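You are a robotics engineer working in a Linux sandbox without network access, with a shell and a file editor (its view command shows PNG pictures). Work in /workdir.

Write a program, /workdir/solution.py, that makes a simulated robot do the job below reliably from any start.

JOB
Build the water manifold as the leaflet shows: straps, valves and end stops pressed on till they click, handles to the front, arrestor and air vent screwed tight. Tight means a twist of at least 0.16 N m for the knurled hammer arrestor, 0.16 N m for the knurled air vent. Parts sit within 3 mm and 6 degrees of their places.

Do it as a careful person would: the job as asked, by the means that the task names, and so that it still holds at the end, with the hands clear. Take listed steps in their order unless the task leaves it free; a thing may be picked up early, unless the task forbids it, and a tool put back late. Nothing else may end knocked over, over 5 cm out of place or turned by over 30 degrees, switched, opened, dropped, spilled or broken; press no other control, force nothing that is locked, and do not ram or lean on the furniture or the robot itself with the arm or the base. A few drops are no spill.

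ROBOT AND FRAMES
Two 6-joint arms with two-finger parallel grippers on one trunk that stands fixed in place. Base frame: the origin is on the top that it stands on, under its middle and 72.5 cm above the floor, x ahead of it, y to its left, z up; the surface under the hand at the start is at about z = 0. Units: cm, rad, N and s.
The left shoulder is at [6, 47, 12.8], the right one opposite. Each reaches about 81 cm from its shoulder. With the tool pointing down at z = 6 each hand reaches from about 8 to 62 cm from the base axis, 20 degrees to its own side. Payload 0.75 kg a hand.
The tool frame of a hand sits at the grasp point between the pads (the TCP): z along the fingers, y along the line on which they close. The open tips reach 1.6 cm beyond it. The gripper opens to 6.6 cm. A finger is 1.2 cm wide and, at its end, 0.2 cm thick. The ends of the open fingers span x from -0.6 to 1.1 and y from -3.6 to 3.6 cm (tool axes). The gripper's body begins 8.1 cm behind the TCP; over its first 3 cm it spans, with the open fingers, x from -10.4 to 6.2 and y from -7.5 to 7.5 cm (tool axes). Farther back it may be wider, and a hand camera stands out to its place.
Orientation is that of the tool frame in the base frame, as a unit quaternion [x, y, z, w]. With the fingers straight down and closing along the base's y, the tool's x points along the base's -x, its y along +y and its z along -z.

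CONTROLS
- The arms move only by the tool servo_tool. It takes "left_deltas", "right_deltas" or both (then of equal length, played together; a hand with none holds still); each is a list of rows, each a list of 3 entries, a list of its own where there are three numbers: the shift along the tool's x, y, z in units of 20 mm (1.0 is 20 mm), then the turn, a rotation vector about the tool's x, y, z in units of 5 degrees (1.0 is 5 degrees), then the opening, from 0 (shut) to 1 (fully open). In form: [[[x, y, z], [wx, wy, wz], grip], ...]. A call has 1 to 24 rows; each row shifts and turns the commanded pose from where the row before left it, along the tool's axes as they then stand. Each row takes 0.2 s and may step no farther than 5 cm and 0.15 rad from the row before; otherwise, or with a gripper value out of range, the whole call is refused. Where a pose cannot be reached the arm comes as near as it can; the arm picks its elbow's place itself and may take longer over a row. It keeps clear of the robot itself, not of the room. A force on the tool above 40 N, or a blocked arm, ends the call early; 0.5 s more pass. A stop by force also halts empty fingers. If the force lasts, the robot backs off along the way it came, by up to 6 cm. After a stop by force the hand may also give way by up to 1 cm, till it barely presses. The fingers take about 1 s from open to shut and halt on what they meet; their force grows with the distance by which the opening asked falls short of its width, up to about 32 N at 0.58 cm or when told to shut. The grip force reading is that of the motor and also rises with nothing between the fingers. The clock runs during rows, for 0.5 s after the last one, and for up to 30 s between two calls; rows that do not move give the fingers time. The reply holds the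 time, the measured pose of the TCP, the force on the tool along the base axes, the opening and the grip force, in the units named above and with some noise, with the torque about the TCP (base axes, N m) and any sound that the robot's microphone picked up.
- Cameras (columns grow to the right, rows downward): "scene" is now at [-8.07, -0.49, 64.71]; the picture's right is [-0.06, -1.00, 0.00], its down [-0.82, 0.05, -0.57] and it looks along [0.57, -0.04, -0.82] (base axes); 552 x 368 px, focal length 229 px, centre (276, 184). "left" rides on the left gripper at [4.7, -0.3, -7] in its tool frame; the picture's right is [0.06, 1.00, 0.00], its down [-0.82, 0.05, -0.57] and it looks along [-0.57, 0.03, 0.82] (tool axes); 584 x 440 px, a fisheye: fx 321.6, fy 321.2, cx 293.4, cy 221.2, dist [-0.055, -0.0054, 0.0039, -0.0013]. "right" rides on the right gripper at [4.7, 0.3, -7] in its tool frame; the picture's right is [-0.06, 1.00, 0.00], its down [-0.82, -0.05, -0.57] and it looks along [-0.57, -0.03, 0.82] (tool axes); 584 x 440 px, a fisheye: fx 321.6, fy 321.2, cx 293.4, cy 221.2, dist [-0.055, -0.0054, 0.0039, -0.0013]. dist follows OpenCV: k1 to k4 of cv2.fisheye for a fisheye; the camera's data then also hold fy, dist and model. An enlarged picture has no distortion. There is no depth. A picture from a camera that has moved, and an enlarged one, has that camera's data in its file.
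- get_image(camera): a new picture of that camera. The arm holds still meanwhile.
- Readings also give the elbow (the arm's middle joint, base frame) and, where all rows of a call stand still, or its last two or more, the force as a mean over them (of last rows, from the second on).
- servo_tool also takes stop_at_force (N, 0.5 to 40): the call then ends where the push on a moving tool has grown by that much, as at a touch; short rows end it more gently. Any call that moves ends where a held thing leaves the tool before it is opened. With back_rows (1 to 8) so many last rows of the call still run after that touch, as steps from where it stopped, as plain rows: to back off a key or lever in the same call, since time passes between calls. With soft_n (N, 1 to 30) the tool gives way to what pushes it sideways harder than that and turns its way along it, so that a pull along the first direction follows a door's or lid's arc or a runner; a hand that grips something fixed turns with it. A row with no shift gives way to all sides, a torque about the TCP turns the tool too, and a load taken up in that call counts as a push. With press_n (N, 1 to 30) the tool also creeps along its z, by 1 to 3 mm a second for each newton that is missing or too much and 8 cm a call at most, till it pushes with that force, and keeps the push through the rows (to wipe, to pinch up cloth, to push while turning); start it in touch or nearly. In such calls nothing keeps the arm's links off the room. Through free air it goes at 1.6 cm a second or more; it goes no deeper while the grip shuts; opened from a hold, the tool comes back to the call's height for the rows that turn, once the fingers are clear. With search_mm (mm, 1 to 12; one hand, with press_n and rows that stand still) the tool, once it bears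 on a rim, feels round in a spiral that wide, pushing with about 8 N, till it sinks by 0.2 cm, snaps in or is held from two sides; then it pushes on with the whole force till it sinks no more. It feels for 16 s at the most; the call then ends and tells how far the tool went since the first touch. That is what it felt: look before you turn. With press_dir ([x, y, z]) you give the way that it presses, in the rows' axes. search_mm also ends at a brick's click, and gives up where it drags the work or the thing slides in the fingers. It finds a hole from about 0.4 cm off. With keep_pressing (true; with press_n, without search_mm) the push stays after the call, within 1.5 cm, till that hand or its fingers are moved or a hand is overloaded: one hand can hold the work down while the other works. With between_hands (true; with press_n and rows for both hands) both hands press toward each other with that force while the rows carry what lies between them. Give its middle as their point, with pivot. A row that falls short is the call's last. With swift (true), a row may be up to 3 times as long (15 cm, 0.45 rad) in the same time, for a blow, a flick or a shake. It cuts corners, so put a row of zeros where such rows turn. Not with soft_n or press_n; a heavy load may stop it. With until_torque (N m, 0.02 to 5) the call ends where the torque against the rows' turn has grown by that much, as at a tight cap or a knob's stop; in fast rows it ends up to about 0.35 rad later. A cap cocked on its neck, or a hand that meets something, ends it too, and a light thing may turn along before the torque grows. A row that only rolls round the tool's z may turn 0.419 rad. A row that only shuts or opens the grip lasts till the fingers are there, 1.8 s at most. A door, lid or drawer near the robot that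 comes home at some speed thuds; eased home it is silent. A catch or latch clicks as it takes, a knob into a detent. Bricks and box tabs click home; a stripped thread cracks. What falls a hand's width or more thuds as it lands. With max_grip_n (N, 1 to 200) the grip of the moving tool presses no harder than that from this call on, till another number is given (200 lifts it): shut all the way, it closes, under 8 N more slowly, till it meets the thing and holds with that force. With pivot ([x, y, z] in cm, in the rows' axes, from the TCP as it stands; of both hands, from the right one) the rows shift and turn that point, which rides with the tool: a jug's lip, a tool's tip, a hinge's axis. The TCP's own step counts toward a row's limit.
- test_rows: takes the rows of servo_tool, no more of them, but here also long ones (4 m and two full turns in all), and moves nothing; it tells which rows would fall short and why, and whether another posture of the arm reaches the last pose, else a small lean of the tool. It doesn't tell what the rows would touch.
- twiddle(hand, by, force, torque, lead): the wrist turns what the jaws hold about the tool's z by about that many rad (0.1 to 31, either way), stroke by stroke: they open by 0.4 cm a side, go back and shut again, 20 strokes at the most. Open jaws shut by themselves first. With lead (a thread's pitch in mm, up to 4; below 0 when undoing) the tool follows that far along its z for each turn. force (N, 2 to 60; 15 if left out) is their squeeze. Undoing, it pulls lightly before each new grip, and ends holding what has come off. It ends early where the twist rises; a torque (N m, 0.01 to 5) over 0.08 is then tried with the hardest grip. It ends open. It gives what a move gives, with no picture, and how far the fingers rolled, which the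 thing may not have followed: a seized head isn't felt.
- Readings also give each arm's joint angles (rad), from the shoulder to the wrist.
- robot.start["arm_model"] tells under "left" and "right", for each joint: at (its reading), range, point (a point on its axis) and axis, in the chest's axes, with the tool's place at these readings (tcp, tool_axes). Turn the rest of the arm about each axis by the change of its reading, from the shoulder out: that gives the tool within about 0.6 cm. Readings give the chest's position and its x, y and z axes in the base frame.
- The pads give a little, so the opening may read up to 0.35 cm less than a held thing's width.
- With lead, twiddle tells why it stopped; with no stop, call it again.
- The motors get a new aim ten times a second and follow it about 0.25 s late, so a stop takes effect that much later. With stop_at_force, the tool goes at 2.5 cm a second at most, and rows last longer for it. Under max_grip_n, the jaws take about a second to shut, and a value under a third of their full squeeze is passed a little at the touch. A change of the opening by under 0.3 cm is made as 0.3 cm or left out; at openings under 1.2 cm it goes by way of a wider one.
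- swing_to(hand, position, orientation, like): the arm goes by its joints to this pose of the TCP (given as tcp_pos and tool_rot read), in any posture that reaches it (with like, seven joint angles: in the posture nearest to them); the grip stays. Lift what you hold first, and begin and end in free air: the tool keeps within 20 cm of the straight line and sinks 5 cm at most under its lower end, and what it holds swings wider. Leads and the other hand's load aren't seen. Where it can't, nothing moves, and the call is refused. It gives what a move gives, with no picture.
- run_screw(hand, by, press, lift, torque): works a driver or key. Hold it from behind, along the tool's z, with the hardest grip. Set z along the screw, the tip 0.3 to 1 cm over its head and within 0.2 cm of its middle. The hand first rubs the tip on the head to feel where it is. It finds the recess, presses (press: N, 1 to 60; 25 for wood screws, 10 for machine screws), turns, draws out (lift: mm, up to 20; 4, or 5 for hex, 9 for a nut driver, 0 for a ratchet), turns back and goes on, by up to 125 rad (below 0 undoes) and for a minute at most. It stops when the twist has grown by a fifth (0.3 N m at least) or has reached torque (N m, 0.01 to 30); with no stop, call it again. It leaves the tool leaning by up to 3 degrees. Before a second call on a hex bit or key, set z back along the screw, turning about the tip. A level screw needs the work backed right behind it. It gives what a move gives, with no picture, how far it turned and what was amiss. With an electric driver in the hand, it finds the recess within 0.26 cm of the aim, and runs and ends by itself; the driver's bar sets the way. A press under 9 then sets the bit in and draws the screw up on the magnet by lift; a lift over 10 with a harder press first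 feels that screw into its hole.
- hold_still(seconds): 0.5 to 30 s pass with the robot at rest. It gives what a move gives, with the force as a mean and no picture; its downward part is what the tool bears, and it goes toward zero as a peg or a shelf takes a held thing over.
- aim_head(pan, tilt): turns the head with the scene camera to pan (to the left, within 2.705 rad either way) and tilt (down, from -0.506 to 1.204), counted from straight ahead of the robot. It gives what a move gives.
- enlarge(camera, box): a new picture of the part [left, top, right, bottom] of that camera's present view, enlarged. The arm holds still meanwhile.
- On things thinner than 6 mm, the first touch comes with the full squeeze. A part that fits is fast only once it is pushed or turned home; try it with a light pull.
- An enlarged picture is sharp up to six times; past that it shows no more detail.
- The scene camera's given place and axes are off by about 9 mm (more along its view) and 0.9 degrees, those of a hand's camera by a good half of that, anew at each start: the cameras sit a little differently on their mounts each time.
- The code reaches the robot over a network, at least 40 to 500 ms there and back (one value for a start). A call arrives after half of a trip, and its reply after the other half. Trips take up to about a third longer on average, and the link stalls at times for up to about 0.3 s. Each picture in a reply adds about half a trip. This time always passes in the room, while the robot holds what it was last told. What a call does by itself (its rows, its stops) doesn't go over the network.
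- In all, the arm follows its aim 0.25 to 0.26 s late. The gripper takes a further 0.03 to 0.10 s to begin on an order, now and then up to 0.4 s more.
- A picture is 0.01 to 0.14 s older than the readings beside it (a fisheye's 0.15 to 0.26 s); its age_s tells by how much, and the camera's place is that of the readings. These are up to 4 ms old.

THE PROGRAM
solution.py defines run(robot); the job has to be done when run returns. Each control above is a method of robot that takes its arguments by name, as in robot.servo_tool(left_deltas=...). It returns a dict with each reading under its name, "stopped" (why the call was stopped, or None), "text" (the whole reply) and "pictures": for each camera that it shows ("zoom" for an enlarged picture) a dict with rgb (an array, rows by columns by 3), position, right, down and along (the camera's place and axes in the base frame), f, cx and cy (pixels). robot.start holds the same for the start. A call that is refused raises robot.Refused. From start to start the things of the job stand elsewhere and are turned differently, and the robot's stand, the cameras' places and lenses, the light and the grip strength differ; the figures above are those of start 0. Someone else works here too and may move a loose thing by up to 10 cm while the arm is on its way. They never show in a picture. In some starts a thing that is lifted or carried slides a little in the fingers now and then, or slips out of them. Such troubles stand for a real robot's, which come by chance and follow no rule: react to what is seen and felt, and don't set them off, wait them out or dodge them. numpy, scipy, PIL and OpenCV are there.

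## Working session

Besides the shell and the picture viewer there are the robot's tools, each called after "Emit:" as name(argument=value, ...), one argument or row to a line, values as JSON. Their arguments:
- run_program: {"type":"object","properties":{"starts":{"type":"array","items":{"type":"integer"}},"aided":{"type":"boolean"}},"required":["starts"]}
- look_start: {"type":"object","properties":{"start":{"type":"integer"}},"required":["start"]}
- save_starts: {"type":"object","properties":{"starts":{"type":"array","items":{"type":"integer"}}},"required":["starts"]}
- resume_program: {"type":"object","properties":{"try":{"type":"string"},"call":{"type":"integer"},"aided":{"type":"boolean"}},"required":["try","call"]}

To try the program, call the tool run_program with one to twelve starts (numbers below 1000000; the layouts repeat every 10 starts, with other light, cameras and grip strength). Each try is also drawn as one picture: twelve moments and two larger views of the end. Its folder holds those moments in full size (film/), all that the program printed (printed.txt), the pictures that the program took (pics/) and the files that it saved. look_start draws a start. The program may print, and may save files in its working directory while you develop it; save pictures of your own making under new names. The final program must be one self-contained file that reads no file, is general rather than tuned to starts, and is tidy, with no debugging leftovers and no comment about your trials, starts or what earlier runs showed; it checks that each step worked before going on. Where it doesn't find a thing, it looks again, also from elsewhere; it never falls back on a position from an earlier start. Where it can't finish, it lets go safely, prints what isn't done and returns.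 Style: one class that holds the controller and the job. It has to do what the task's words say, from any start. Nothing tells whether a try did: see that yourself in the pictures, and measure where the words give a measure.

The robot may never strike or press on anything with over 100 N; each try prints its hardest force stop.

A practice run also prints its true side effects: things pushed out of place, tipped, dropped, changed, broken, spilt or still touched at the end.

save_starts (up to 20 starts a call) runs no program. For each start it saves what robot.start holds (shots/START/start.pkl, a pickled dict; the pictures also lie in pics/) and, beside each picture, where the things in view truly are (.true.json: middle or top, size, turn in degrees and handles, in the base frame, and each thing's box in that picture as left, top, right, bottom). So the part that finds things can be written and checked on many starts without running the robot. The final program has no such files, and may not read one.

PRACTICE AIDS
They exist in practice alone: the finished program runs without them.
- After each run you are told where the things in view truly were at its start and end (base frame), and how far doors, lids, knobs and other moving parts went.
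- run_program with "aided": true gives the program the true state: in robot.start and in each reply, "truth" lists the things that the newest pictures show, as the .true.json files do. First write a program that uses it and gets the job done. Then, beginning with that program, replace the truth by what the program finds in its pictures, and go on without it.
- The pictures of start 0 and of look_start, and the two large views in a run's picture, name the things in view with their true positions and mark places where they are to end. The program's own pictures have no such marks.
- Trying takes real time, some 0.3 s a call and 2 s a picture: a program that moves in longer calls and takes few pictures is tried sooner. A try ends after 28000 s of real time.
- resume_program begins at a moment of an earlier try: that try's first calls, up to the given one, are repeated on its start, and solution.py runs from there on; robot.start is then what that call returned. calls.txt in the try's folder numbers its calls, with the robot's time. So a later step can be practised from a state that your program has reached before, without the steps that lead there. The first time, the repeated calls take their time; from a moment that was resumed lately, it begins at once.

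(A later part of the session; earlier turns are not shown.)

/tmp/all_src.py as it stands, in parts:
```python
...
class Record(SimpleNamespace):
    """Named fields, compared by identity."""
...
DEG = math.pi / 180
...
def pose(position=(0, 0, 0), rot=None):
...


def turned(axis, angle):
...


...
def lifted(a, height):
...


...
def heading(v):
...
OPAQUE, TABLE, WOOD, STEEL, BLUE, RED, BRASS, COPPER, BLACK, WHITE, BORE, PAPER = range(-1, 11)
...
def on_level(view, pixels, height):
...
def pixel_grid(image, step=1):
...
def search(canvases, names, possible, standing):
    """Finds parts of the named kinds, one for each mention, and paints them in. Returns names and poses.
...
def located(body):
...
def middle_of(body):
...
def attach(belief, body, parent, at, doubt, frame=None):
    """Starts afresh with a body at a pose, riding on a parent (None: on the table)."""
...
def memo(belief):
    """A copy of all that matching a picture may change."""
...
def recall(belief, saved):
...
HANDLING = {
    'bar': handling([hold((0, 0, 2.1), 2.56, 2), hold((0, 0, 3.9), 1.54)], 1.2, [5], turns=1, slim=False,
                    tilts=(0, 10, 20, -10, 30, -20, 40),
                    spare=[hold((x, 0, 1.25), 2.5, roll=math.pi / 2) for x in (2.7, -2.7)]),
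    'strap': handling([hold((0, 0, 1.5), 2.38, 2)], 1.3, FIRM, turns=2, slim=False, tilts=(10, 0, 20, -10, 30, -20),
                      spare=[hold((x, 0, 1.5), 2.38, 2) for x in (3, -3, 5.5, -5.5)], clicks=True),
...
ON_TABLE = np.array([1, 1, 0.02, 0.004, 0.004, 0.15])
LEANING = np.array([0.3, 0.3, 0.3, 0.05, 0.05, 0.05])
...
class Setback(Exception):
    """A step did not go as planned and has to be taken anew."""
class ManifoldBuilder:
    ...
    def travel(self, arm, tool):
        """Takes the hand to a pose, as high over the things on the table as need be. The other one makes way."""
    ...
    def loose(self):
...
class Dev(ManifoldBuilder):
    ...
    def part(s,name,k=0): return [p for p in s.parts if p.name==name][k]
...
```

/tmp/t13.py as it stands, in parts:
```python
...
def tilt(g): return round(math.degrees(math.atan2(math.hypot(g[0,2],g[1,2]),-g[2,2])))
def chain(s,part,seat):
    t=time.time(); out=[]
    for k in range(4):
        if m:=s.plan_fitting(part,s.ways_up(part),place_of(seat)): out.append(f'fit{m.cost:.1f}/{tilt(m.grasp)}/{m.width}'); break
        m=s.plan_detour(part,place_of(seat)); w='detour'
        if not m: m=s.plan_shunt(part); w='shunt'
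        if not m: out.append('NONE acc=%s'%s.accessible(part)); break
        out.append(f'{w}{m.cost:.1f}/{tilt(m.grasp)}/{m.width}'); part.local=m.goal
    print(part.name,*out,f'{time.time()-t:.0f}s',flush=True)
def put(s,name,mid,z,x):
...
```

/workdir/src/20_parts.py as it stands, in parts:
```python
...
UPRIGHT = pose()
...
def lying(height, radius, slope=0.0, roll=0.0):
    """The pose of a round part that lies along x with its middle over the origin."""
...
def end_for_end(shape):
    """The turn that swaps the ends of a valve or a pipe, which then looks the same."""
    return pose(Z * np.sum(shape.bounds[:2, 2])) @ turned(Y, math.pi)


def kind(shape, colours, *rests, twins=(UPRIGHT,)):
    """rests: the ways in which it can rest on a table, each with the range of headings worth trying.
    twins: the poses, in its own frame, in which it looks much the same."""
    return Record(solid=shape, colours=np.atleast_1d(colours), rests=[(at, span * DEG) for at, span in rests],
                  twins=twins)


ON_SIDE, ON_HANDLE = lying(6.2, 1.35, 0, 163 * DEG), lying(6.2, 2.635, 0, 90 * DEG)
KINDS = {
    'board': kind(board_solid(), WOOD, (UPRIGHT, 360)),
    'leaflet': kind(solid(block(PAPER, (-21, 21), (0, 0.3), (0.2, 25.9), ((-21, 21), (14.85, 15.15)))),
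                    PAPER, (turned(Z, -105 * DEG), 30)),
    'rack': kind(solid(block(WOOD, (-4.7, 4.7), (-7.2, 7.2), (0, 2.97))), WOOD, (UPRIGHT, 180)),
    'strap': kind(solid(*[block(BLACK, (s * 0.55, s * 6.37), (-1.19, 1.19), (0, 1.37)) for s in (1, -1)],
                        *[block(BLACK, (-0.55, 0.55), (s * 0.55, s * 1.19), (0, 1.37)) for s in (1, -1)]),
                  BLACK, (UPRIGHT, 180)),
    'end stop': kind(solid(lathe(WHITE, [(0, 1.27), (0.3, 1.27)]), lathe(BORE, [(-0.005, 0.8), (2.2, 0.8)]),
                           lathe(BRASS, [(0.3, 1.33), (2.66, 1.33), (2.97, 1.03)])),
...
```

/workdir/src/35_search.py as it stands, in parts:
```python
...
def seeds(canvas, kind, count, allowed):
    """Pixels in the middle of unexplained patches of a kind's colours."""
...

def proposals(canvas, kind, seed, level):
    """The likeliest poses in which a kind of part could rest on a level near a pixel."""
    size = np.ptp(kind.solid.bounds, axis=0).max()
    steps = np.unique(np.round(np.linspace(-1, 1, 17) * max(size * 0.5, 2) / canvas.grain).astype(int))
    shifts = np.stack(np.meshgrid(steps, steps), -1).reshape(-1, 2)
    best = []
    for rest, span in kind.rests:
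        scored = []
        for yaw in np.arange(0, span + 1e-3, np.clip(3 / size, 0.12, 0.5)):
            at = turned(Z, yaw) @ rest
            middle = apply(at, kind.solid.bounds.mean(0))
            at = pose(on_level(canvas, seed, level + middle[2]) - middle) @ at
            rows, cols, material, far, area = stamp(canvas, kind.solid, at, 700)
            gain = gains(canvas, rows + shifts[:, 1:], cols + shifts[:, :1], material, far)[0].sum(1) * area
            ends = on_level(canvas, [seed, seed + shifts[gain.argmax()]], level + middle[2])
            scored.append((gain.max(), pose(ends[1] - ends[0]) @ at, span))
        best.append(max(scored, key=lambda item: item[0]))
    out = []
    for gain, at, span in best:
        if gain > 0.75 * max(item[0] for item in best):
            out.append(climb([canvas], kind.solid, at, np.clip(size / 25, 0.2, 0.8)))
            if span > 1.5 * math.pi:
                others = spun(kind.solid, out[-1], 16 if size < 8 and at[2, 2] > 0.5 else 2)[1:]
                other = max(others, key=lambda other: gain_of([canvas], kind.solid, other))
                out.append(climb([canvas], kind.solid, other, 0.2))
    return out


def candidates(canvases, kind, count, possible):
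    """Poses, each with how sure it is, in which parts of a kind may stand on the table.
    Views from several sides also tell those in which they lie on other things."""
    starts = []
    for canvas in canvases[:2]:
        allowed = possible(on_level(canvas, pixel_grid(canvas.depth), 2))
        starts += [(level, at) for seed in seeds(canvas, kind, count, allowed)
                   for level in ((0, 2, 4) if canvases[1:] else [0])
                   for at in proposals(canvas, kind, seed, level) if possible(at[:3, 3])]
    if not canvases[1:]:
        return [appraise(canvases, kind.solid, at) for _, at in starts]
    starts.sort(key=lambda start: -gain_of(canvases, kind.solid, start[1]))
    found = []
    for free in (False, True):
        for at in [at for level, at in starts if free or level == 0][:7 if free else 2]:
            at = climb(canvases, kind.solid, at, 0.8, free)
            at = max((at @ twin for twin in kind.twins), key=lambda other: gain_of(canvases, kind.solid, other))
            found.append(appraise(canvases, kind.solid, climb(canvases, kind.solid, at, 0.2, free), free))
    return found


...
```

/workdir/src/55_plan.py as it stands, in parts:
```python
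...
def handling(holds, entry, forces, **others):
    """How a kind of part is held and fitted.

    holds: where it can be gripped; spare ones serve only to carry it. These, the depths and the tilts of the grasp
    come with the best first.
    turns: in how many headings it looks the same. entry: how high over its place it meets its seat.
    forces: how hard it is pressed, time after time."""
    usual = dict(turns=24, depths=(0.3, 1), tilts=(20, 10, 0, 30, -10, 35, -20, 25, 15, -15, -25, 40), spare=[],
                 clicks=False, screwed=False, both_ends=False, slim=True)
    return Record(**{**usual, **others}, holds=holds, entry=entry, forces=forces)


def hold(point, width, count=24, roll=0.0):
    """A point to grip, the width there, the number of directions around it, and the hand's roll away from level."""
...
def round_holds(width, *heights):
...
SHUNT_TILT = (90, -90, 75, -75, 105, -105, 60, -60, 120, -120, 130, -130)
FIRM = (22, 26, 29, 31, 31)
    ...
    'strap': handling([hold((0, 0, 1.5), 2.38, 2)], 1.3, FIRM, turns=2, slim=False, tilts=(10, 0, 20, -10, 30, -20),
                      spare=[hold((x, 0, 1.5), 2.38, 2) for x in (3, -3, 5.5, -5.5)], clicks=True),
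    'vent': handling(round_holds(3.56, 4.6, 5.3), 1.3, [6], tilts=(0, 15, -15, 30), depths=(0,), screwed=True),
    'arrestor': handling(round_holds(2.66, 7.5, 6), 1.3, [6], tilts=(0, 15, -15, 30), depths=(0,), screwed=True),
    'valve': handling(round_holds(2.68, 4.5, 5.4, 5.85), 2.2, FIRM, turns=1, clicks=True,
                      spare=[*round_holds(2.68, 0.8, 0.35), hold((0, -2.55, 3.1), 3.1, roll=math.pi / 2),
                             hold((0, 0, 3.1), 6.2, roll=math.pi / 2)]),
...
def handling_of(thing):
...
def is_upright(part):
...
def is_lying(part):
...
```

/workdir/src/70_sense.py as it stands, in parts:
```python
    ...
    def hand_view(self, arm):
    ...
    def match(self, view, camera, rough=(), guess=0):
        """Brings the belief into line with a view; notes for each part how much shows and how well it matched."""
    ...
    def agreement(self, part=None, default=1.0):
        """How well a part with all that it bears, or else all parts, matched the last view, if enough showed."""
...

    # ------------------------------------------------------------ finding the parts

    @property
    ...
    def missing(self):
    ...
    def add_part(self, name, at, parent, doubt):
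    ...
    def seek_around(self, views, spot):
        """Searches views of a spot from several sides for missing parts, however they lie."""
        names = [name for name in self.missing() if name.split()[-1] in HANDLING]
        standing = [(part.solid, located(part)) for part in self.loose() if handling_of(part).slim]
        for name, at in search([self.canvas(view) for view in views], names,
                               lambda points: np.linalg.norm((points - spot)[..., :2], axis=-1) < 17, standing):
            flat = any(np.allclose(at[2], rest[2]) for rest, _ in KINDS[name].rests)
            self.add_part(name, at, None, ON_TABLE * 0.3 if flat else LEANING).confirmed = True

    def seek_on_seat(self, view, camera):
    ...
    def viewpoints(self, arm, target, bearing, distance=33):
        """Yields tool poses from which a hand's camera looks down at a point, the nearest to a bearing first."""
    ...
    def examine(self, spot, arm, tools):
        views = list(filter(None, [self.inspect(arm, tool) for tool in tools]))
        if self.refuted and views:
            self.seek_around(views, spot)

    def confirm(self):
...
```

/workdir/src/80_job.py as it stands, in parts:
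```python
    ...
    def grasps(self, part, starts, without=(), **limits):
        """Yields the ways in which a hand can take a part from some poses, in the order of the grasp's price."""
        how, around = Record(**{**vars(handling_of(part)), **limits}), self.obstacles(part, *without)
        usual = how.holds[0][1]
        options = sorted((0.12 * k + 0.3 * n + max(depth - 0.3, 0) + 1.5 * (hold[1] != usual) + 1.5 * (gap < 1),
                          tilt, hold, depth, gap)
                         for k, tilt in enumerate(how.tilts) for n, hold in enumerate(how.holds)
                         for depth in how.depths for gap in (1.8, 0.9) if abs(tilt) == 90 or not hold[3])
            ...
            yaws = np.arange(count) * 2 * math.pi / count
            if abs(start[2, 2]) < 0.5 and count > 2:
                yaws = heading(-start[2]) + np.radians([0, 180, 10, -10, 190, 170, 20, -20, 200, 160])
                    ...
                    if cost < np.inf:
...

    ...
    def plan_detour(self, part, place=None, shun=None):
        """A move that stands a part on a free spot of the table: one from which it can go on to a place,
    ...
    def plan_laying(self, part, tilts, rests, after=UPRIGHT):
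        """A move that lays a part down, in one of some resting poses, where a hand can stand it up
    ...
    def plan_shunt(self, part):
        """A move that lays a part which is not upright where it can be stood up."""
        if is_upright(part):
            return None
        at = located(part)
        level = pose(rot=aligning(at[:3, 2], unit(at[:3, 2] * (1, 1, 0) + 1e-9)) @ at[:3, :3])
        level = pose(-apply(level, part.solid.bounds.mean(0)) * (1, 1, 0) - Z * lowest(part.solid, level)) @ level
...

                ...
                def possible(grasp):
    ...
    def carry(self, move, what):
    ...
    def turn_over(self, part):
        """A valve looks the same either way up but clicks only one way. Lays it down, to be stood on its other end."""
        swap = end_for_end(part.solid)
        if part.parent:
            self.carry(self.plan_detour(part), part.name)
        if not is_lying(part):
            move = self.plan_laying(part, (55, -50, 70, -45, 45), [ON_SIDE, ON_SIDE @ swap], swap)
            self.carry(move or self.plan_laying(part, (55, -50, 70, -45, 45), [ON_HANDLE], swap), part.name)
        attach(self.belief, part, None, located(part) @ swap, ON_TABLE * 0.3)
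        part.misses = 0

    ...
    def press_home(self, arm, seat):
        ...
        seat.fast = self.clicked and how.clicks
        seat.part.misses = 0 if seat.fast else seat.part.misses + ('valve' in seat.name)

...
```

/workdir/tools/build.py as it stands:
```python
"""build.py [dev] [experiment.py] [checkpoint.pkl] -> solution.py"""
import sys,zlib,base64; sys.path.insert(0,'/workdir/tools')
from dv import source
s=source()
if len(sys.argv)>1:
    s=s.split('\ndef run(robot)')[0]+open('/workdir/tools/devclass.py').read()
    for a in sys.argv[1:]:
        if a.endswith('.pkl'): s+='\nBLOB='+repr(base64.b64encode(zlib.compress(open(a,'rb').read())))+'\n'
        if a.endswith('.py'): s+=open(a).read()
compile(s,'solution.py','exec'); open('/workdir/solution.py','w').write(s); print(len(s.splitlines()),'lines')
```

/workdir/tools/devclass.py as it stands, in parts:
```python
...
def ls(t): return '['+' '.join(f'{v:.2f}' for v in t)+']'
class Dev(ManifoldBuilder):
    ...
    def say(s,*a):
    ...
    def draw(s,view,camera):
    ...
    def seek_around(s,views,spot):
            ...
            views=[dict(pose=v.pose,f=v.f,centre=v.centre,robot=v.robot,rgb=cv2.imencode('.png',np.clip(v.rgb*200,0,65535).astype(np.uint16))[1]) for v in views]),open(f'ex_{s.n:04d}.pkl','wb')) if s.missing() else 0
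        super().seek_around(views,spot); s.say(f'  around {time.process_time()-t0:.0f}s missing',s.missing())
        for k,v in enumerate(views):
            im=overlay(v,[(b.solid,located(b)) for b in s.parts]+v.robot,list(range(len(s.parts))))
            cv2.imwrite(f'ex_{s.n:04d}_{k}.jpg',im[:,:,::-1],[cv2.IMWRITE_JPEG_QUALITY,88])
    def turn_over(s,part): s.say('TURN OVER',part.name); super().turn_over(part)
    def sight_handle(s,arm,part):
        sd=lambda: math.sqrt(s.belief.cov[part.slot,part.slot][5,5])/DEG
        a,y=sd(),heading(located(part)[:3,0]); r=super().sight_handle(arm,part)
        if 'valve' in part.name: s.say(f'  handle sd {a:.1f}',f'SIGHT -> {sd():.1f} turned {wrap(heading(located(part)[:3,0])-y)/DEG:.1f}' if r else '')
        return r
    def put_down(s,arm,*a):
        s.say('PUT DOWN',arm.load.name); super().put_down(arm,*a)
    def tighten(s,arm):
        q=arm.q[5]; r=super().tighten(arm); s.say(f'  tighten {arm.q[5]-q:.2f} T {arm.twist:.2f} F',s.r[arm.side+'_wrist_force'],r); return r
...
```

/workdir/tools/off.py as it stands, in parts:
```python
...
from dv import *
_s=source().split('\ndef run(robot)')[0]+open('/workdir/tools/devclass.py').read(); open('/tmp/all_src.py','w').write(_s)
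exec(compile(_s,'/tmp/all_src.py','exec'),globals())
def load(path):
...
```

View /tmp/m1.png

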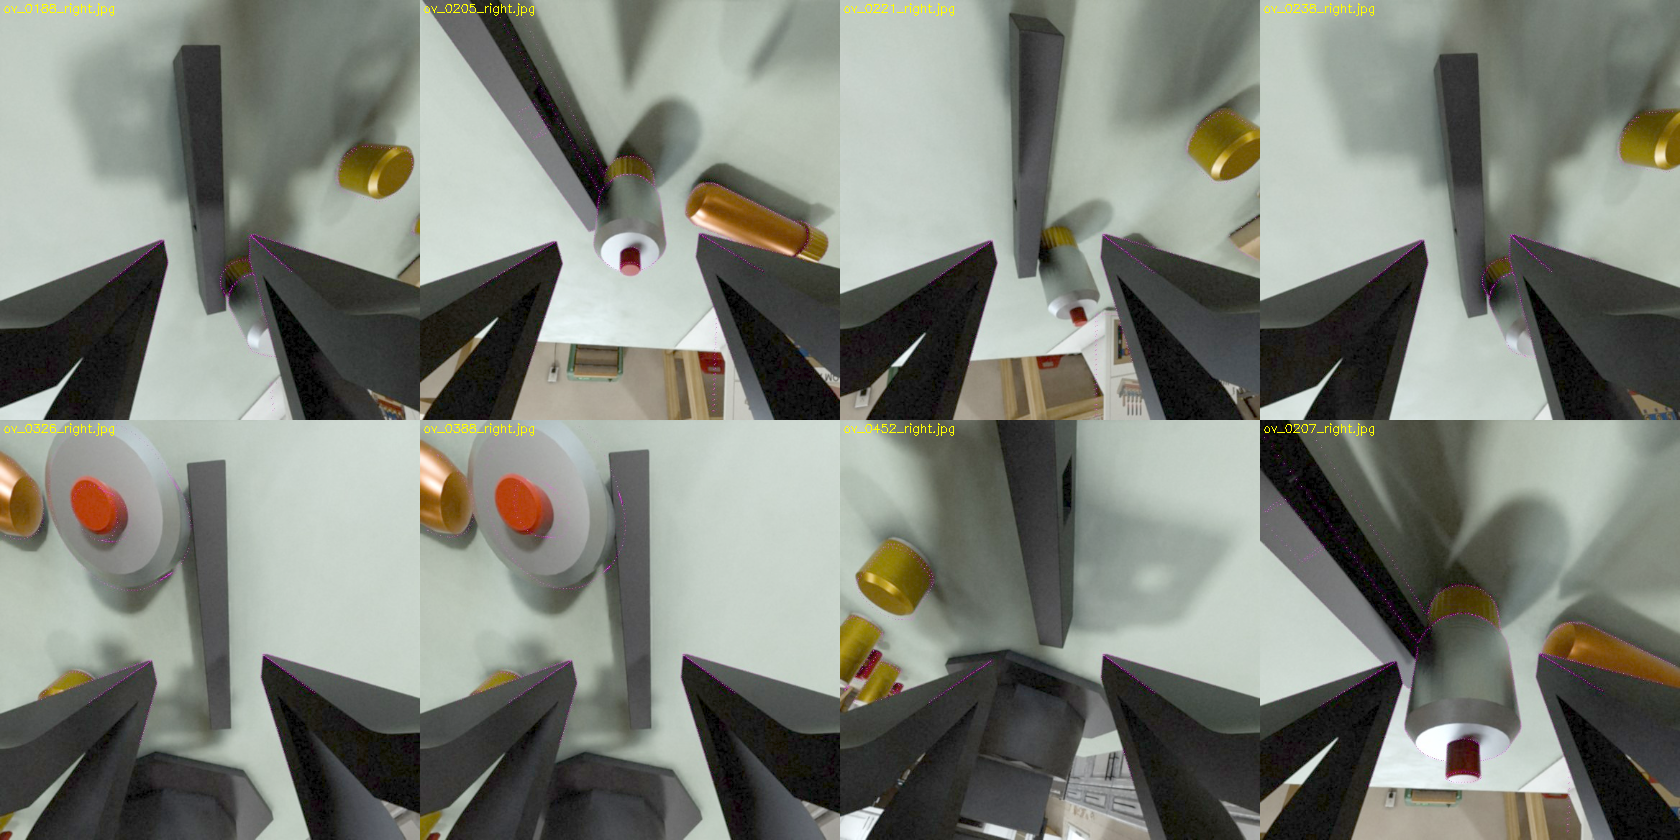

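```bash
cd /workdir && cat > /tmp/ed41.py <<'EOF'
def sub(f, a, b):
    p = f'/workdir/src/{f}'
    s = open(p).read()
    assert s.count(a) == 1, (f, a, s.count(a))
    open(p, 'w').write(s.replace(a, b))

sub('20_parts.py', '''    """The turn that swaps the ends of a valve or a pipe, which then looks the same."""''',
 '''    """The turn that puts a valve, a strap or a pipe upside down, which then looks the same."""''')
sub('20_parts.py', '''def kind(shape, colours, *rests, twins=(UPRIGHT,)):
    """rests: the ways in which it can rest on a table, each with the range of headings worth trying.
    twins: the poses, in its own frame, in which it looks much the same."""
    return Record(solid=shape, colours=np.atleast_1d(colours), rests=[(at, span * DEG) for at, span in rests],
                  twins=twins)


ON_SIDE, ON_HANDLE = lying(6.2, 1.35, 0, 163 * DEG), lying(6.2, 2.635, 0, 90 * DEG)
''', '''def kind(shape, colours, *rests, plain=None, twins=(UPRIGHT,)):
    """rests: the ways in which it can rest on a table, each with the range of headings worth trying.
    plain: how many of them a single view can tell. twins: the poses, in its own frame, that look much the same."""
    return Record(solid=shape, colours=np.atleast_1d(colours), rests=[(at, span * DEG) for at, span in rests],
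                  plain=plain, twins=twins)


ON_SIDE, ON_HANDLE, ON_END = lying(6.2, 1.35, 0, 163 * DEG), lying(6.2, 2.635, 0, 90 * DEG), lying(1.37, 6.37)
''')
sub('20_parts.py', '''                  BLACK, (UPRIGHT, 180)),
''', '''                  BLACK, (UPRIGHT, 180), (lying(1.37, 1.19, 0, 90 * DEG), 180), (ON_END, 180), plain=1),
''')
sub('35_search.py', '''def proposals(canvas, kind, seed, level):
    """The likeliest poses in which a kind of part could rest on a level near a pixel."""''',
'''def proposals(canvas, kind, seed, level, ways=None):
    """The likeliest poses in which a kind of part could rest on a level near a pixel, in its first so many ways."""''')
sub('35_search.py', '''    for rest, span in kind.rests:
''', '''    for rest, span in kind.rests[:ways]:
''')
sub('35_search.py', '''    starts = []
    for canvas in canvases[:2]:
        allowed = possible(on_level(canvas, pixel_grid(canvas.depth), 2))
        starts += [(level, at) for seed in seeds(canvas, kind, count, allowed)
                   for level in ((0, 2, 4) if canvases[1:] else [0])
                   for at in proposals(canvas, kind, seed, level) if possible(at[:3, 3])]
''', '''    starts, (levels, ways) = [], ((0, 2, 4), None) if canvases[1:] else ([0], kind.plain)
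    for canvas in canvases[:2]:
        allowed = possible(on_level(canvas, pixel_grid(canvas.depth), 2))
        starts += [(level, at) for seed in seeds(canvas, kind, count, allowed) for level in levels
                   for at in proposals(canvas, kind, seed, level, ways) if possible(at[:3, 3])]
''')
sub('55_plan.py', '''    forces: how hard it is pressed, time after time."""
    usual = dict(turns=24, depths=(0.3, 1), tilts=(20, 10, 0, 30, -10, 35, -20, 25, 15, -15, -25, 40), spare=[],
                 clicks=False, screwed=False, both_ends=False, slim=True)''', '''    forces: how hard it is pressed, time after time. halfway: the poses in which it rests while it is turned over."""
    usual = dict(turns=24, depths=(0.3, 1), tilts=(20, 10, 0, 30, -10, 35, -20, 25, 15, -15, -25, 40), spare=[],
                 halfway=[], clicks=False, screwed=False, both_ends=False, slim=True)''')
sub('55_plan.py', '''                      spare=[hold((x, 0, 1.5), 2.38, 2) for x in (3, -3, 5.5, -5.5)], clicks=True),
''', '''                      spare=[*[hold((x, 0, 1.5), 2.38, 2) for x in (3, -3, 5.5, -5.5)],
                             *[hold((x, 0, 0.685), 1.37, 8, math.pi / 2) for x in (2.5, -2.5, 5, -5)]],
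                      halfway=[ON_END], clicks=True),
''')
sub('55_plan.py', '''    'valve': handling(round_holds(2.68, 4.5, 5.4, 5.85), 2.2, FIRM, turns=1, clicks=True,
''', '''    'valve': handling(round_holds(2.68, 4.5, 5.4, 5.85), 2.2, FIRM, turns=1, clicks=True, halfway=[ON_SIDE, ON_HANDLE],
''')
sub('80_job.py', '''            if abs(start[2, 2]) < 0.5 and count > 2:''', '''            if abs(start[2, 2]) < 0.5 and count > 8:''')
sub('80_job.py', '''        """A move that lays a part which is not upright where it can be stood up."""
        if is_upright(part):
            return None
        at = located(part)
''', '''        """A move that lays a part which is not upright where it can be stood up; a strap is set on its end."""
        if is_upright(part):
            return None
        if part.name == 'strap':
            return self.plan_laying(part, SHUNT_TILT, [ON_END, ON_END @ end_for_end(part.solid)])
        at = located(part)
''')
sub('80_job.py', '''        """A valve looks the same either way up but clicks only one way. Lays it down, to be stood on its other end."""
        swap = end_for_end(part.solid)
        if part.parent:
            self.carry(self.plan_detour(part), part.name)
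        if not is_lying(part):
            move = self.plan_laying(part, (55, -50, 70, -45, 45), [ON_SIDE, ON_SIDE @ swap], swap)
            self.carry(move or self.plan_laying(part, (55, -50, 70, -45, 45), [ON_HANDLE], swap), part.name)
''', '''        """Some parts look the same either way up but click only one way. Turns one by a quarter, from where it
        will be stood up the other way."""
        swap = end_for_end(part.solid)
        if part.parent:
            self.carry(self.plan_detour(part), part.name)
        if not is_lying(part):
            moves = (self.plan_laying(part, (55, -50, 70, -45, 45), [rest, rest @ swap], swap)
                     for rest in handling_of(part).halfway)
            self.carry(next(filter(None, moves), None), part.name)
        if not is_lying(part):
            raise Setback(f'the {part.name} could not be laid down')
''')
sub('80_job.py', '''seat.part.misses + ('valve' in seat.name)''', '''seat.part.misses + bool(how.halfway)''')
EOF
python3 /tmp/ed41.py && awk 'length>120 {print FILENAME": "FNR": "length}' src/*.py; nproc; export OMP_NUM_THREADS=1; R=runs/040_start197; (python3 tools/ex.py -v $R/ex_0109.pkl $R/ex_0186.pkl $R/ex_0203.pkl $R/ex_0236.pkl /tmp/a1.png > /tmp/o0.txt 2>&1 & python3 tools/ex.py $R/ex_0253.pkl $R/ex_0276.pkl $R/ex_0297.pkl $R/ex_0322.pkl $R/ex_0342.pkl /tmp/a2.png > /tmp/o1.txt 2>&1 & python3 tools/ex.py $R/ex_0363.pkl $R/ex_0384.pkl $R/ex_0427.pkl $R/ex_0448.pkl $R/ex_0468.pkl /tmp/a3.png > /tmp/o2.txt 2>&1; wait); cat /tmp/o0.txt /tmp/o1.txt /tmp/o2.txt | cut -c1-160; grep -l "found strap" runs/03[5-9]*/log.txt runs/040*/log.txt | while read f; do awk -v f=$f '/found strap/{l=$0; n=NR} /around/{if(n&&NR-n<4)print f, l}' $f; done | grep -v start197 | cut -c1-150
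```

```text
2
     strap [27.83 -44.70 0.68] z [0.00 0.00 1.00] x [0.85 0.53 0.00] gain 15.5 sure 0.94
     strap [27.84 -44.70 0.68] z [0.00 0.00 1.00] x [0.85 0.53 0.00] gain 15.5 sure 0.94
     strap [27.81 -44.72 0.33] z [0.13 -0.22 0.97] x [0.84 0.54 0.01] gain 15.7 sure 0.94
     strap [27.82 -44.70 0.39] z [0.11 -0.20 0.97] x [0.84 0.54 0.02] gain 15.6 sure 0.95
     strap [28.14 -45.13 1.23] z [-0.52 0.83 -0.18] x [-0.84 -0.54 -0.01] gain 13.9 sure 0.95
     strap [28.13 -45.12 1.27] z [-0.52 0.83 -0.19] x [-0.84 -0.54 -0.02] gain 13.9 sure 0.93
     strap [27.86 -44.77 0.76] z [-0.39 0.62 -0.68] x [-0.84 -0.54 -0.00] gain 15.6 sure 0.95
     strap [28.14 -45.14 1.24] z [-0.52 0.83 -0.18] x [-0.84 -0.54 -0.01] gain 13.8 sure 0.95
     strap [27.83 -44.68 0.45] z [0.08 -0.18 0.98] x [0.84 0.54 0.03] gain 15.7 sure 0.94
runs/040_start197/ex_0109.pkl ['strap'] 10s 
  -> strap [27.86 -44.77 0.76] z [-0.39 0.62 -0.68] x [-0.84 -0.54 -0.00]
     strap [27.85 -44.70 0.68] z [0.00 0.00 1.00] x [0.85 0.53 0.00] gain 15.3 sure 0.94
     strap [27.84 -44.71 0.68] z [0.00 0.00 1.00] x [0.85 0.53 0.00] gain 15.3 sure 0.94
     strap [27.85 -44.69 0.44] z [0.11 -0.23 0.97] x [0.84 0.54 0.03] gain 15.5 sure 0.95
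     strap [27.81 -44.72 0.40] z [0.14 -0.24 0.96] x [0.84 0.54 0.01] gain 15.4 sure 0.96
     strap [28.07 -45.05 1.08] z [-0.54 0.84 0.01] x [-0.84 -0.54 0.00] gain 14.8 sure 0.97
     strap [28.10 -45.05 1.19] z [-0.51 0.79 -0.33] x [-0.84 -0.54 -0.01] gain 14.7 sure 0.87
     strap [28.10 -45.05 1.17] z [-0.51 0.79 -0.34] x [-0.84 -0.55 -0.01] gain 14.7 sure 0.87
     strap [28.07 -45.05 1.08] z [-0.54 0.84 0.01] x [-0.84 -0.54 0.00] gain 14.8 sure 0.97
     strap [27.82 -44.72 0.42] z [0.17 -0.29 0.94] x [0.84 0.54 0.01] gain 15.5 sure 0.95
runs/040_start197/ex_0186.pkl ['strap'] 13s 
  -> strap [27.81 -44.72 0.40] z [0.14 -0.24 0.96] x [0.84 0.54 0.01]
     strap [27.86 -44.71 0.68] z [0.00 0.00 1.00] x [0.85 0.53 0.00] gain 15.5 sure 0.94
     strap [27.85 -44.71 0.68] z [0.00 0.00 1.00] x [0.85 0.53 0.00] gain 15.5 sure 0.93
     strap [27.85 -44.70 0.42] z [0.12 -0.25 0.96] x [0.84 0.54 0.03] gain 15.7 sure 0.94
     strap [27.84 -44.68 0.50] z [0.05 -0.13 0.99] x [0.85 0.53 0.03] gain 15.5 sure 0.91
     strap [27.85 -44.66 0.56] z [0.04 -0.12 0.99] x [0.85 0.53 0.03] gain 15.5 sure 0.92
     strap [28.08 -45.05 1.09] z [-0.54 0.84 0.01] x [-0.84 -0.54 0.00] gain 14.8 sure 0.96
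     strap [28.08 -45.05 1.09] z [-0.54 0.84 0.01] x [-0.84 -0.54 0.00] gain 14.8 sure 0.96
     strap [28.06 -45.06 1.09] z [-0.54 0.84 0.01] x [-0.84 -0.54 0.00] gain 14.8 sure 0.96
     strap [28.07 -45.05 1.09] z [-0.54 0.84 0.02] x [-0.84 -0.54 0.00] gain 14.9 sure 0.97
runs/040_start197/ex_0203.pkl ['strap'] 12s 
  -> strap [27.85 -44.70 0.42] z [0.12 -0.25 0.96] x [0.84 0.54 0.03]
     strap [28.51 -45.89 1.19] z [-0.40 0.92 0.00] x [-0.92 -0.40 -0.00] gain 12.9 sure 0.96
     strap [28.20 -45.62 0.69] z [0.00 0.00 1.00] x [0.92 0.39 0.00] gain 13.0 sure 0.86
     strap [28.48 -45.90 1.10] z [-0.40 0.92 -0.01] x [-0.92 -0.40 -0.01] gain 13.1 sure 0.93
     strap [28.18 -45.67 0.42] z [0.09 -0.22 0.97] x [0.92 0.40 0.00] gain 13.4 sure 0.87
     strap [28.49 -45.90 1.08] z [-0.40 0.92 -0.00] x [-0.92 -0.40 -0.00] gain 13.1 sure 0.93
     strap [28.15 -45.69 0.45] z [0.10 -0.21 0.97] x [0.92 0.40 -0.01] gain 13.2 sure 0.87
     strap [28.49 -45.90 1.09] z [-0.40 0.92 0.00] x [-0.92 -0.40 -0.00] gain 13.1 sure 0.94
     strap [28.27 -45.63 0.43] z [0.05 -0.16 0.99] x [0.92 0.40 0.02] gain 13.0 sure 0.86
     strap [28.36 -45.58 1.10] z [-0.27 0.62 -0.74] x [-0.92 -0.40 -0.01] gain 12.8 sure 0.85
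     vent [32.12 -41.51 3.57] z [0.00 0.00 1.00] x [0.80 0.59 0.00] gain 2.6 sure 0.74
     vent [32.13 -41.51 3.57] z [0.00 0.00 1.00] x [0.99 0.16 0.00] gain 2.6 sure 0.71
     vent [32.08 -41.52 3.41] z [0.01 0.00 1.00] x [0.80 0.59 -0.01] gain 2.5 sure 0.72
     vent [32.08 -41.50 3.41] z [0.01 -0.00 1.00] x [0.80 0.59 -0.01] gain 2.5 sure 0.72
     vent [28.65 -43.85 4.71] z [0.03 0.06 1.00] x [0.97 0.24 -0.05] gain 0.6 sure 0.00
     vent [30.63 -43.41 3.81] z [0.15 0.15 0.98] x [0.79 0.58 -0.21] gain 0.8 sure 0.01
     vent [32.42 -41.53 4.13] z [0.03 -0.11 0.99] x [1.00 0.00 -0.03] gain 1.7 sure 0.27
     vent [32.08 -41.50 3.44] z [0.00 -0.00 1.00] x [0.97 -0.24 -0.01] gain 2.6 sure 0.63
     vent [30.39 -43.65 3.94] z [0.24 0.27 0.93] x [0.83 -0.55 -0.06] gain 0.9 sure 0.00
runs/040_start197/ex_0236.pkl ['strap', 'vent'] 21s 
  -> strap [28.51 -45.89 1.19] z [-0.40 0.92 0.00] x [-0.92 -0.40 -0.00] 
  -> vent [32.13 -41.51 3.57] z [0.00 0.00 1.00] x [0.95 0.31 0.00]
runs/040_start197/ex_0253.pkl ['strap'] 14s 
  -> strap [28.35 -45.57 0.68] z [0.00 0.00 1.00] x [0.92 0.40 0.00]
runs/040_start197/ex_0276.pkl ['strap'] 16s 
  -> strap [28.25 -45.30 0.68] z [0.00 0.00 1.00] x [0.92 0.40 0.00]
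runs/040_start197/ex_0297.pkl ['strap', 'vent'] 31s 
  -> strap [28.31 -45.30 1.19] z [-0.39 0.92 0.00] x [-0.92 -0.39 -0.00] 
  -> vent [31.84 -40.96 3.57] z [0.00 0.00 1.00] x [1.00 0.00 0.00]
runs/040_start197/ex_0322.pkl ['strap'] 11s 
  -> strap [28.15 -44.69 0.68] z [0.00 0.00 1.00] x [0.94 0.35 0.00]
runs/040_start197/ex_0342.pkl ['strap'] 15s 
  -> strap [28.31 -45.01 1.19] z [-0.35 0.94 0.00] x [-0.94 -0.35 -0.00]
runs/040_start197/ex_0363.pkl ['strap'] 12s 
  -> strap [28.10 -44.32 0.69] z [0.00 0.00 1.00] x [0.94 0.35 0.00]
runs/040_start197/ex_0384.pkl ['strap'] 11s 
  -> strap [28.03 -44.05 0.68] z [0.00 0.00 1.00] x [0.94 0.33 0.00]
runs/040_start197/ex_0427.pkl ['strap', 'vent'] 37s 
  -> strap [28.08 -44.01 1.11] z [-0.32 0.95 -0.00] x [-0.95 -0.32 -0.01] 
  -> vent [31.32 -39.99 3.39] z [0.01 0.01 1.00] x [0.89 0.46 -0.01]
runs/040_start197/ex_0448.pkl ['strap'] 11s 
  -> strap [27.92 -43.79 0.86] z [-0.16 0.43 -0.89] x [-0.95 -0.32 0.01]
runs/040_start197/ex_0468.pkl ['strap'] 15s 
  -> strap [27.96 -43.72 0.68] z [0.00 0.00 1.00] x [0.95 0.32 0.00]
runs/037_start170/log.txt [204 446s]   found strap [34.32 -38.46 0.68] up 1.0 yaw 161
runs/037_start170/log.txt [251 540s]   found strap [37.26 29.37 2.60] up 0.5 yaw 18
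runs/037_start170/log.txt [273 597s]   found strap [36.99 28.73 2.57] up 1.0 yaw 12
runs/038_start180/log.txt [121 229s]   found strap [44.98 43.16 0.68] up 1.0 yaw 10
runs/038_start187/log.txt [111 425s]   found strap [28.00 -0.73 2.02] up 0.5 yaw 89
runs/038_start187/log.txt [181 699s]   found strap [36.26 3.60 0.68] up 1.0 yaw 91
runs/038_start187/log.txt [181 699s]   found strap [36.26 3.60 0.68] up 1.0 yaw 91
runs/040_start191/log.txt [111 266s]   found strap [23.29 35.59 0.68] up 1.0 yaw 6
```

```bash
cd /workdir && cat > /tmp/ed42.py <<'EOF'
def sub(f, a, b):
    p = f'/workdir/src/{f}'
    s = open(p).read()
    assert s.count(a) == 1, (f, a, s.count(a))
    open(p, 'w').write(s.replace(a, b))

sub('20_parts.py', '''ON_SIDE, ON_HANDLE, ON_END = lying(6.2, 1.35, 0, 163 * DEG), lying(6.2, 2.635, 0, 90 * DEG), lying(1.37, 6.37)
''', '''ON_SIDE, ON_HANDLE = lying(6.2, 1.35, 0, 163 * DEG), lying(6.2, 2.635, 0, 90 * DEG)  # a valve
ON_EDGE, ON_END = pose((0, 0.685, 1.19)) @ turned(X, math.pi / 2), lying(1.37, 6.37)  # a strap
''')
sub('20_parts.py', '''(lying(1.37, 1.19, 0, 90 * DEG), 180)''', '''(ON_EDGE, 180)''')
sub('70_sense.py', '''    # ------------------------------------------------------------ finding the parts
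''', '''    def sight_strap(self, arm, part):
        """From afar, a strap on its edge looks like one that lies flat. A close look along it tells which it is."""
        at, bearing = located(part), heading(located(part)[:3, 0])
        ground = pose(middle_of(part) * (1, 1, 0)) @ turned(Z, bearing)
        guesses = [(ground @ rest, ON_TABLE * 0.4, 0.08) for rest in (UPRIGHT, ON_EDGE)]
        guesses += [(at @ turn, LEANING, 0) for turn in (UPRIGHT, lifted(ON_EDGE, -0.505))]
        for tool in itertools.islice(self.viewpoints(arm, middle_of(part), bearing, 19), 1):
            self.travel(arm, tool)
            view, before, tried = self.hand_view(arm), memo(self.belief), []
            for guess, doubt, favour in guesses:
                recall(self.belief, before)
                attach(self.belief, part, None, guess, doubt)
                self.match(view, arm.camera, [[part]])
                tried.append((self.agreement(part, 0) + favour, memo(self.belief)))
            recall(self.belief, max(tried, key=lambda item: item[0])[1])

    # ------------------------------------------------------------ finding the parts
''')
sub('70_sense.py', '''        """Searches views of a spot from several sides for missing parts, however they lie."""
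        names = [name for name in self.missing() if name.split()[-1] in HANDLING]
        standing = [(part.solid, located(part)) for part in self.loose() if handling_of(part).slim]
        for name, at in search([self.canvas(view) for view in views], names,
                               lambda points: np.linalg.norm((points - spot)[..., :2], axis=-1) < 17, standing):
            flat = any(np.allclose(at[2], rest[2]) for rest, _ in KINDS[name].rests)
            self.add_part(name, at, None, ON_TABLE * 0.3 if flat else LEANING).confirmed = True
''', '''        """Searches views of a spot from several sides for missing parts, however they lie. Returns those found."""
        names, found = [name for name in self.missing() if name.split()[-1] in HANDLING], []
        standing = [(part.solid, located(part)) for part in self.loose() if handling_of(part).slim]
        for name, at in search([self.canvas(view) for view in views], names,
                               lambda points: np.linalg.norm((points - spot)[..., :2], axis=-1) < 17, standing):
            flat = any(np.allclose(at[2], rest[2]) for rest, _ in KINDS[name].rests)
            found.append(self.add_part(name, at, None, ON_TABLE * 0.3 if flat else LEANING))
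            found[-1].confirmed = True
        return found
''')
sub('70_sense.py', '''        if self.refuted and views:
            self.seek_around(views, spot)
''', '''        for part in self.seek_around(views, spot) if self.refuted and views else ():
            if part.name == 'strap' and abs(located(part)[2, 0]) < 0.7:
                self.sight_strap(arm, part)
''')
p='/workdir/tools/devclass.py'; s=open(p).read()
s=s.replace("super().seek_around(views,spot); s.say","out=super().seek_around(views,spot); s.say")
s=s.replace("""            cv2.imwrite(f'ex_{s.n:04d}_{k}.jpg',im[:,:,::-1],[cv2.IMWRITE_JPEG_QUALITY,88])
""","""            cv2.imwrite(f'ex_{s.n:04d}_{k}.jpg',im[:,:,::-1],[cv2.IMWRITE_JPEG_QUALITY,88])
        return out
    def sight_strap(s,arm,part):
        sc=[]; old=s.agreement
        def ag(*a,**k): sc.append(old(*a,**k)); return sc[-1]
        s.agreement=ag
        try: super().sight_strap(arm,part)
        finally: del s.agreement
        s.draw(s.view,arm.camera); s.say('  SIGHT strap',ls(sc),ls(middle_of(part)),'z',ls(located(part)[:3,2]))
""")
open(p,'w').write(s)
EOF
python3 /tmp/ed42.py && awk 'length>120 {print FILENAME": "FNR": "length}' src/*.py; cat > /tmp/t20.py <<'EOF'
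import sys; sys.path.insert(0,'/tmp')
from t13 import *
R='/workdir/runs/040_start'
print(np.round(ON_EDGE-pose(Z*1.19)@turned(X,math.pi/2)@pose(-Z*0.685),5).any())
def turn(s,part,seat):
    t=time.time(); swap=end_for_end(part.solid)
    m=next(filter(None,(s.plan_laying(part,(55,-50,70,-45,45),[r,r@swap],swap) for r in handling_of(part).halfway)),None)
    print('turn',m and (round(m.cost,1),tilt(m.grasp),m.goal[:3,3]),f'{time.time()-t:.0f}s')
    if m: part.local=m.goal@swap; chain(s,part,seat)
if sys.argv[1]=='0':
    s=load(R+'197/cp_04_166.pkl'); chain(s,put(s,'strap',(28.08,-45.05,1.19),(-0.54,0.84,0),(-0.84,-0.54,0)),s.seats[4])
    s=load(R+'197/cp_04_166.pkl'); chain(s,put(s,'strap',(36,10,1.19),(0,1,0),(1,0,0)),s.seats[4])
    s=load(R+'197/cp_04_166.pkl'); chain(s,put(s,'strap',(36,-10,1.19),(1,0,0),(0,1,0)),s.seats[4])
else:
    s=load(R+'197/cp_04_166.pkl'); turn(s,put(s,'strap',(36,-10,0.685),(0,0,1),(0,1,0)),s.seats[4])
    s=load(R+'191/cp_03_81.pkl' if os.path.exists(R+'191/cp_03_81.pkl') else sorted(__import__('glob').glob(R+'191/cp_03_*'))[0]); turn(s,put(s,'strap',(44,3,0.685),(0,0,1),(0,1,0)),s.seats[3])
EOF
export OMP_NUM_THREADS=1; (timeout 400 python3 /tmp/t20.py 0 > /tmp/o0.txt 2>&1 & timeout 400 python3 /tmp/t20.py 1 > /tmp/o1.txt 2>&1; wait); cat /tmp/o0.txt /tmp/o1.txt; cat exp/e18.py | head -40
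```

```text
False
strap NONE acc=True 13s
strap shunt4.6/90/1.37 detour1.8/40/2.38 fit1.0/10/2.38 7s
strap shunt4.6/90/1.37 detour2.0/50/2.38 fit1.5/30/2.38 5s
False
turn (np.float64(1.2), 55, array([ 35.34, -12.59,   6.37])) 1s
strap detour2.0/50/2.38 fit1.5/30/2.38 3s
turn (np.float64(1.2), 55, array([44.  ,  3.69,  6.37])) 1s
strap detour2.1/30/2.38 fit1.2/10/2.38 3s

# one seat only
def run(robot):
    s=Dev.restore(robot,BLOB); seat=s.next_seat(); n=0
    try:
        while not seat.done and n<3: s.attempt(s.next_seat()); n+=1
        s.wind_up(); print('done' if seat.done else 'not done')
    except Exception: s.say(traceback.format_exc()); raise
```

```bash
cd /workdir && sed -i 's/n<3/n<7/' exp/e18.py && python3 tools/build.py dev exp/e18.py runs/040_start197/cp_04_166.pkl && sed -n '164,168p' runs/040_start197/calls.txt
```

```text
2392 lines
164 358.9 s servo_tool
165 361.1 s servo_tool
166 361.5 s enlarge
167 370.7 s servo_tool
168 376.3 s servo_tool
```

Emit:
resume_program(
  try="040_start197",
  call=166,
)

```text
start 197: the program ran to its end; ended at 912 s after 236 calls; force stops 0; side effects: none; picture: runs/041_start197/film.png
truly, at the start (base frame, cm): blue manifold bar middle [36.1, -4.3, 2.4], turned -90.0 degrees; blue pex pipe middle [24.4, 22.2, 4.9], turned -83.0 degrees; blue pex pipe middle [29.4, 22.8, 4.9], turned -83.0 degrees; blue pex pipe middle [34.4, 23.4, 4.9], turned -83.0 degrees; blue pex pipe middle [25.0, 17.2, 4.9], turned -83.0 degrees; red manifold bar middle [29.8, -3.5, 2.4], turned -87.0 degrees; red pex pipe middle [30.0, 17.8, 4.9], turned -83.0 degrees; red pex pipe middle [35.0, 18.5, 4.9], turned -83.0 degrees; blue shut-off valve middle [7.1, 18.7, 3.1], turned -81.0 degrees; blue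 shut-off valve middle [13.5, 26.0, 3.1], turned -122.0 degrees; blue shut-off valve middle [2.3, 26.4, 3.1], turned -86.0 degrees; blue shut-off valve middle [17.8, 16.8, 3.1], turned -91.0 degrees; knurled hammer arrestor middle [31.8, -30.2, 1.5], turned -101.0 degrees; red shut-off valve middle [0.6, -27.9, 3.1], turned -60.0 degrees; red shut-off valve middle [10.7, -29.6, 3.1], turned -77.0 degrees; brass end stop middle [20.4, -26.3, 1.5], turned -96.0 degrees
truly, at the end (base frame, cm): blue manifold bar middle [21.1, -4.9, 5.4], turned -90.0 degrees; blue pex pipe middle [24.4, 22.2, 4.9], turned -83.0 degrees; blue pex pipe middle [29.4, 22.8, 4.9], turned -83.0 degrees; blue pex pipe middle [34.4, 23.4, 4.9], turned -83.0 degrees; blue pex pipe middle [25.0, 17.2, 4.9], turned -83.0 degrees; red manifold bar middle [12.8, -5.1, 5.4], turned -90.0 degrees; red pex pipe middle [30.0, 17.8, 4.9], turned -83.0 degrees; red pex pipe middle [35.0, 18.5, 4.9], turned -83.0 degrees; blue shut-off valve middle [7.1, 18.7, 3.1], turned -81.0 degrees; blue shut-off valve middle [13.5, 26.0, 3.1], turned -122.0 degrees; blue shut-off valve middle [2.3, 26.4, 3.1], turned -86.0 degrees; blue shut-off valve middle [17.8, 16.8, 3.1], turned -91.0 degrees; knurled hammer arrestor middle [31.8, -30.2, 1.5], turned -101.0 degrees; red shut-off valve middle [0.6, -27.9, 3.1], turned -60.0 degrees; red shut-off valve middle [10.7, -29.6, 3.1], turned -77.0 degrees; brass end stop middle [20.4, -26.3, 1.5], turned -96.0 degrees
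strap: the strap is not where it was thought to be
strap: the arm was stopped on its way
strap: the strap is not home
strap: the strap is not home
done
```

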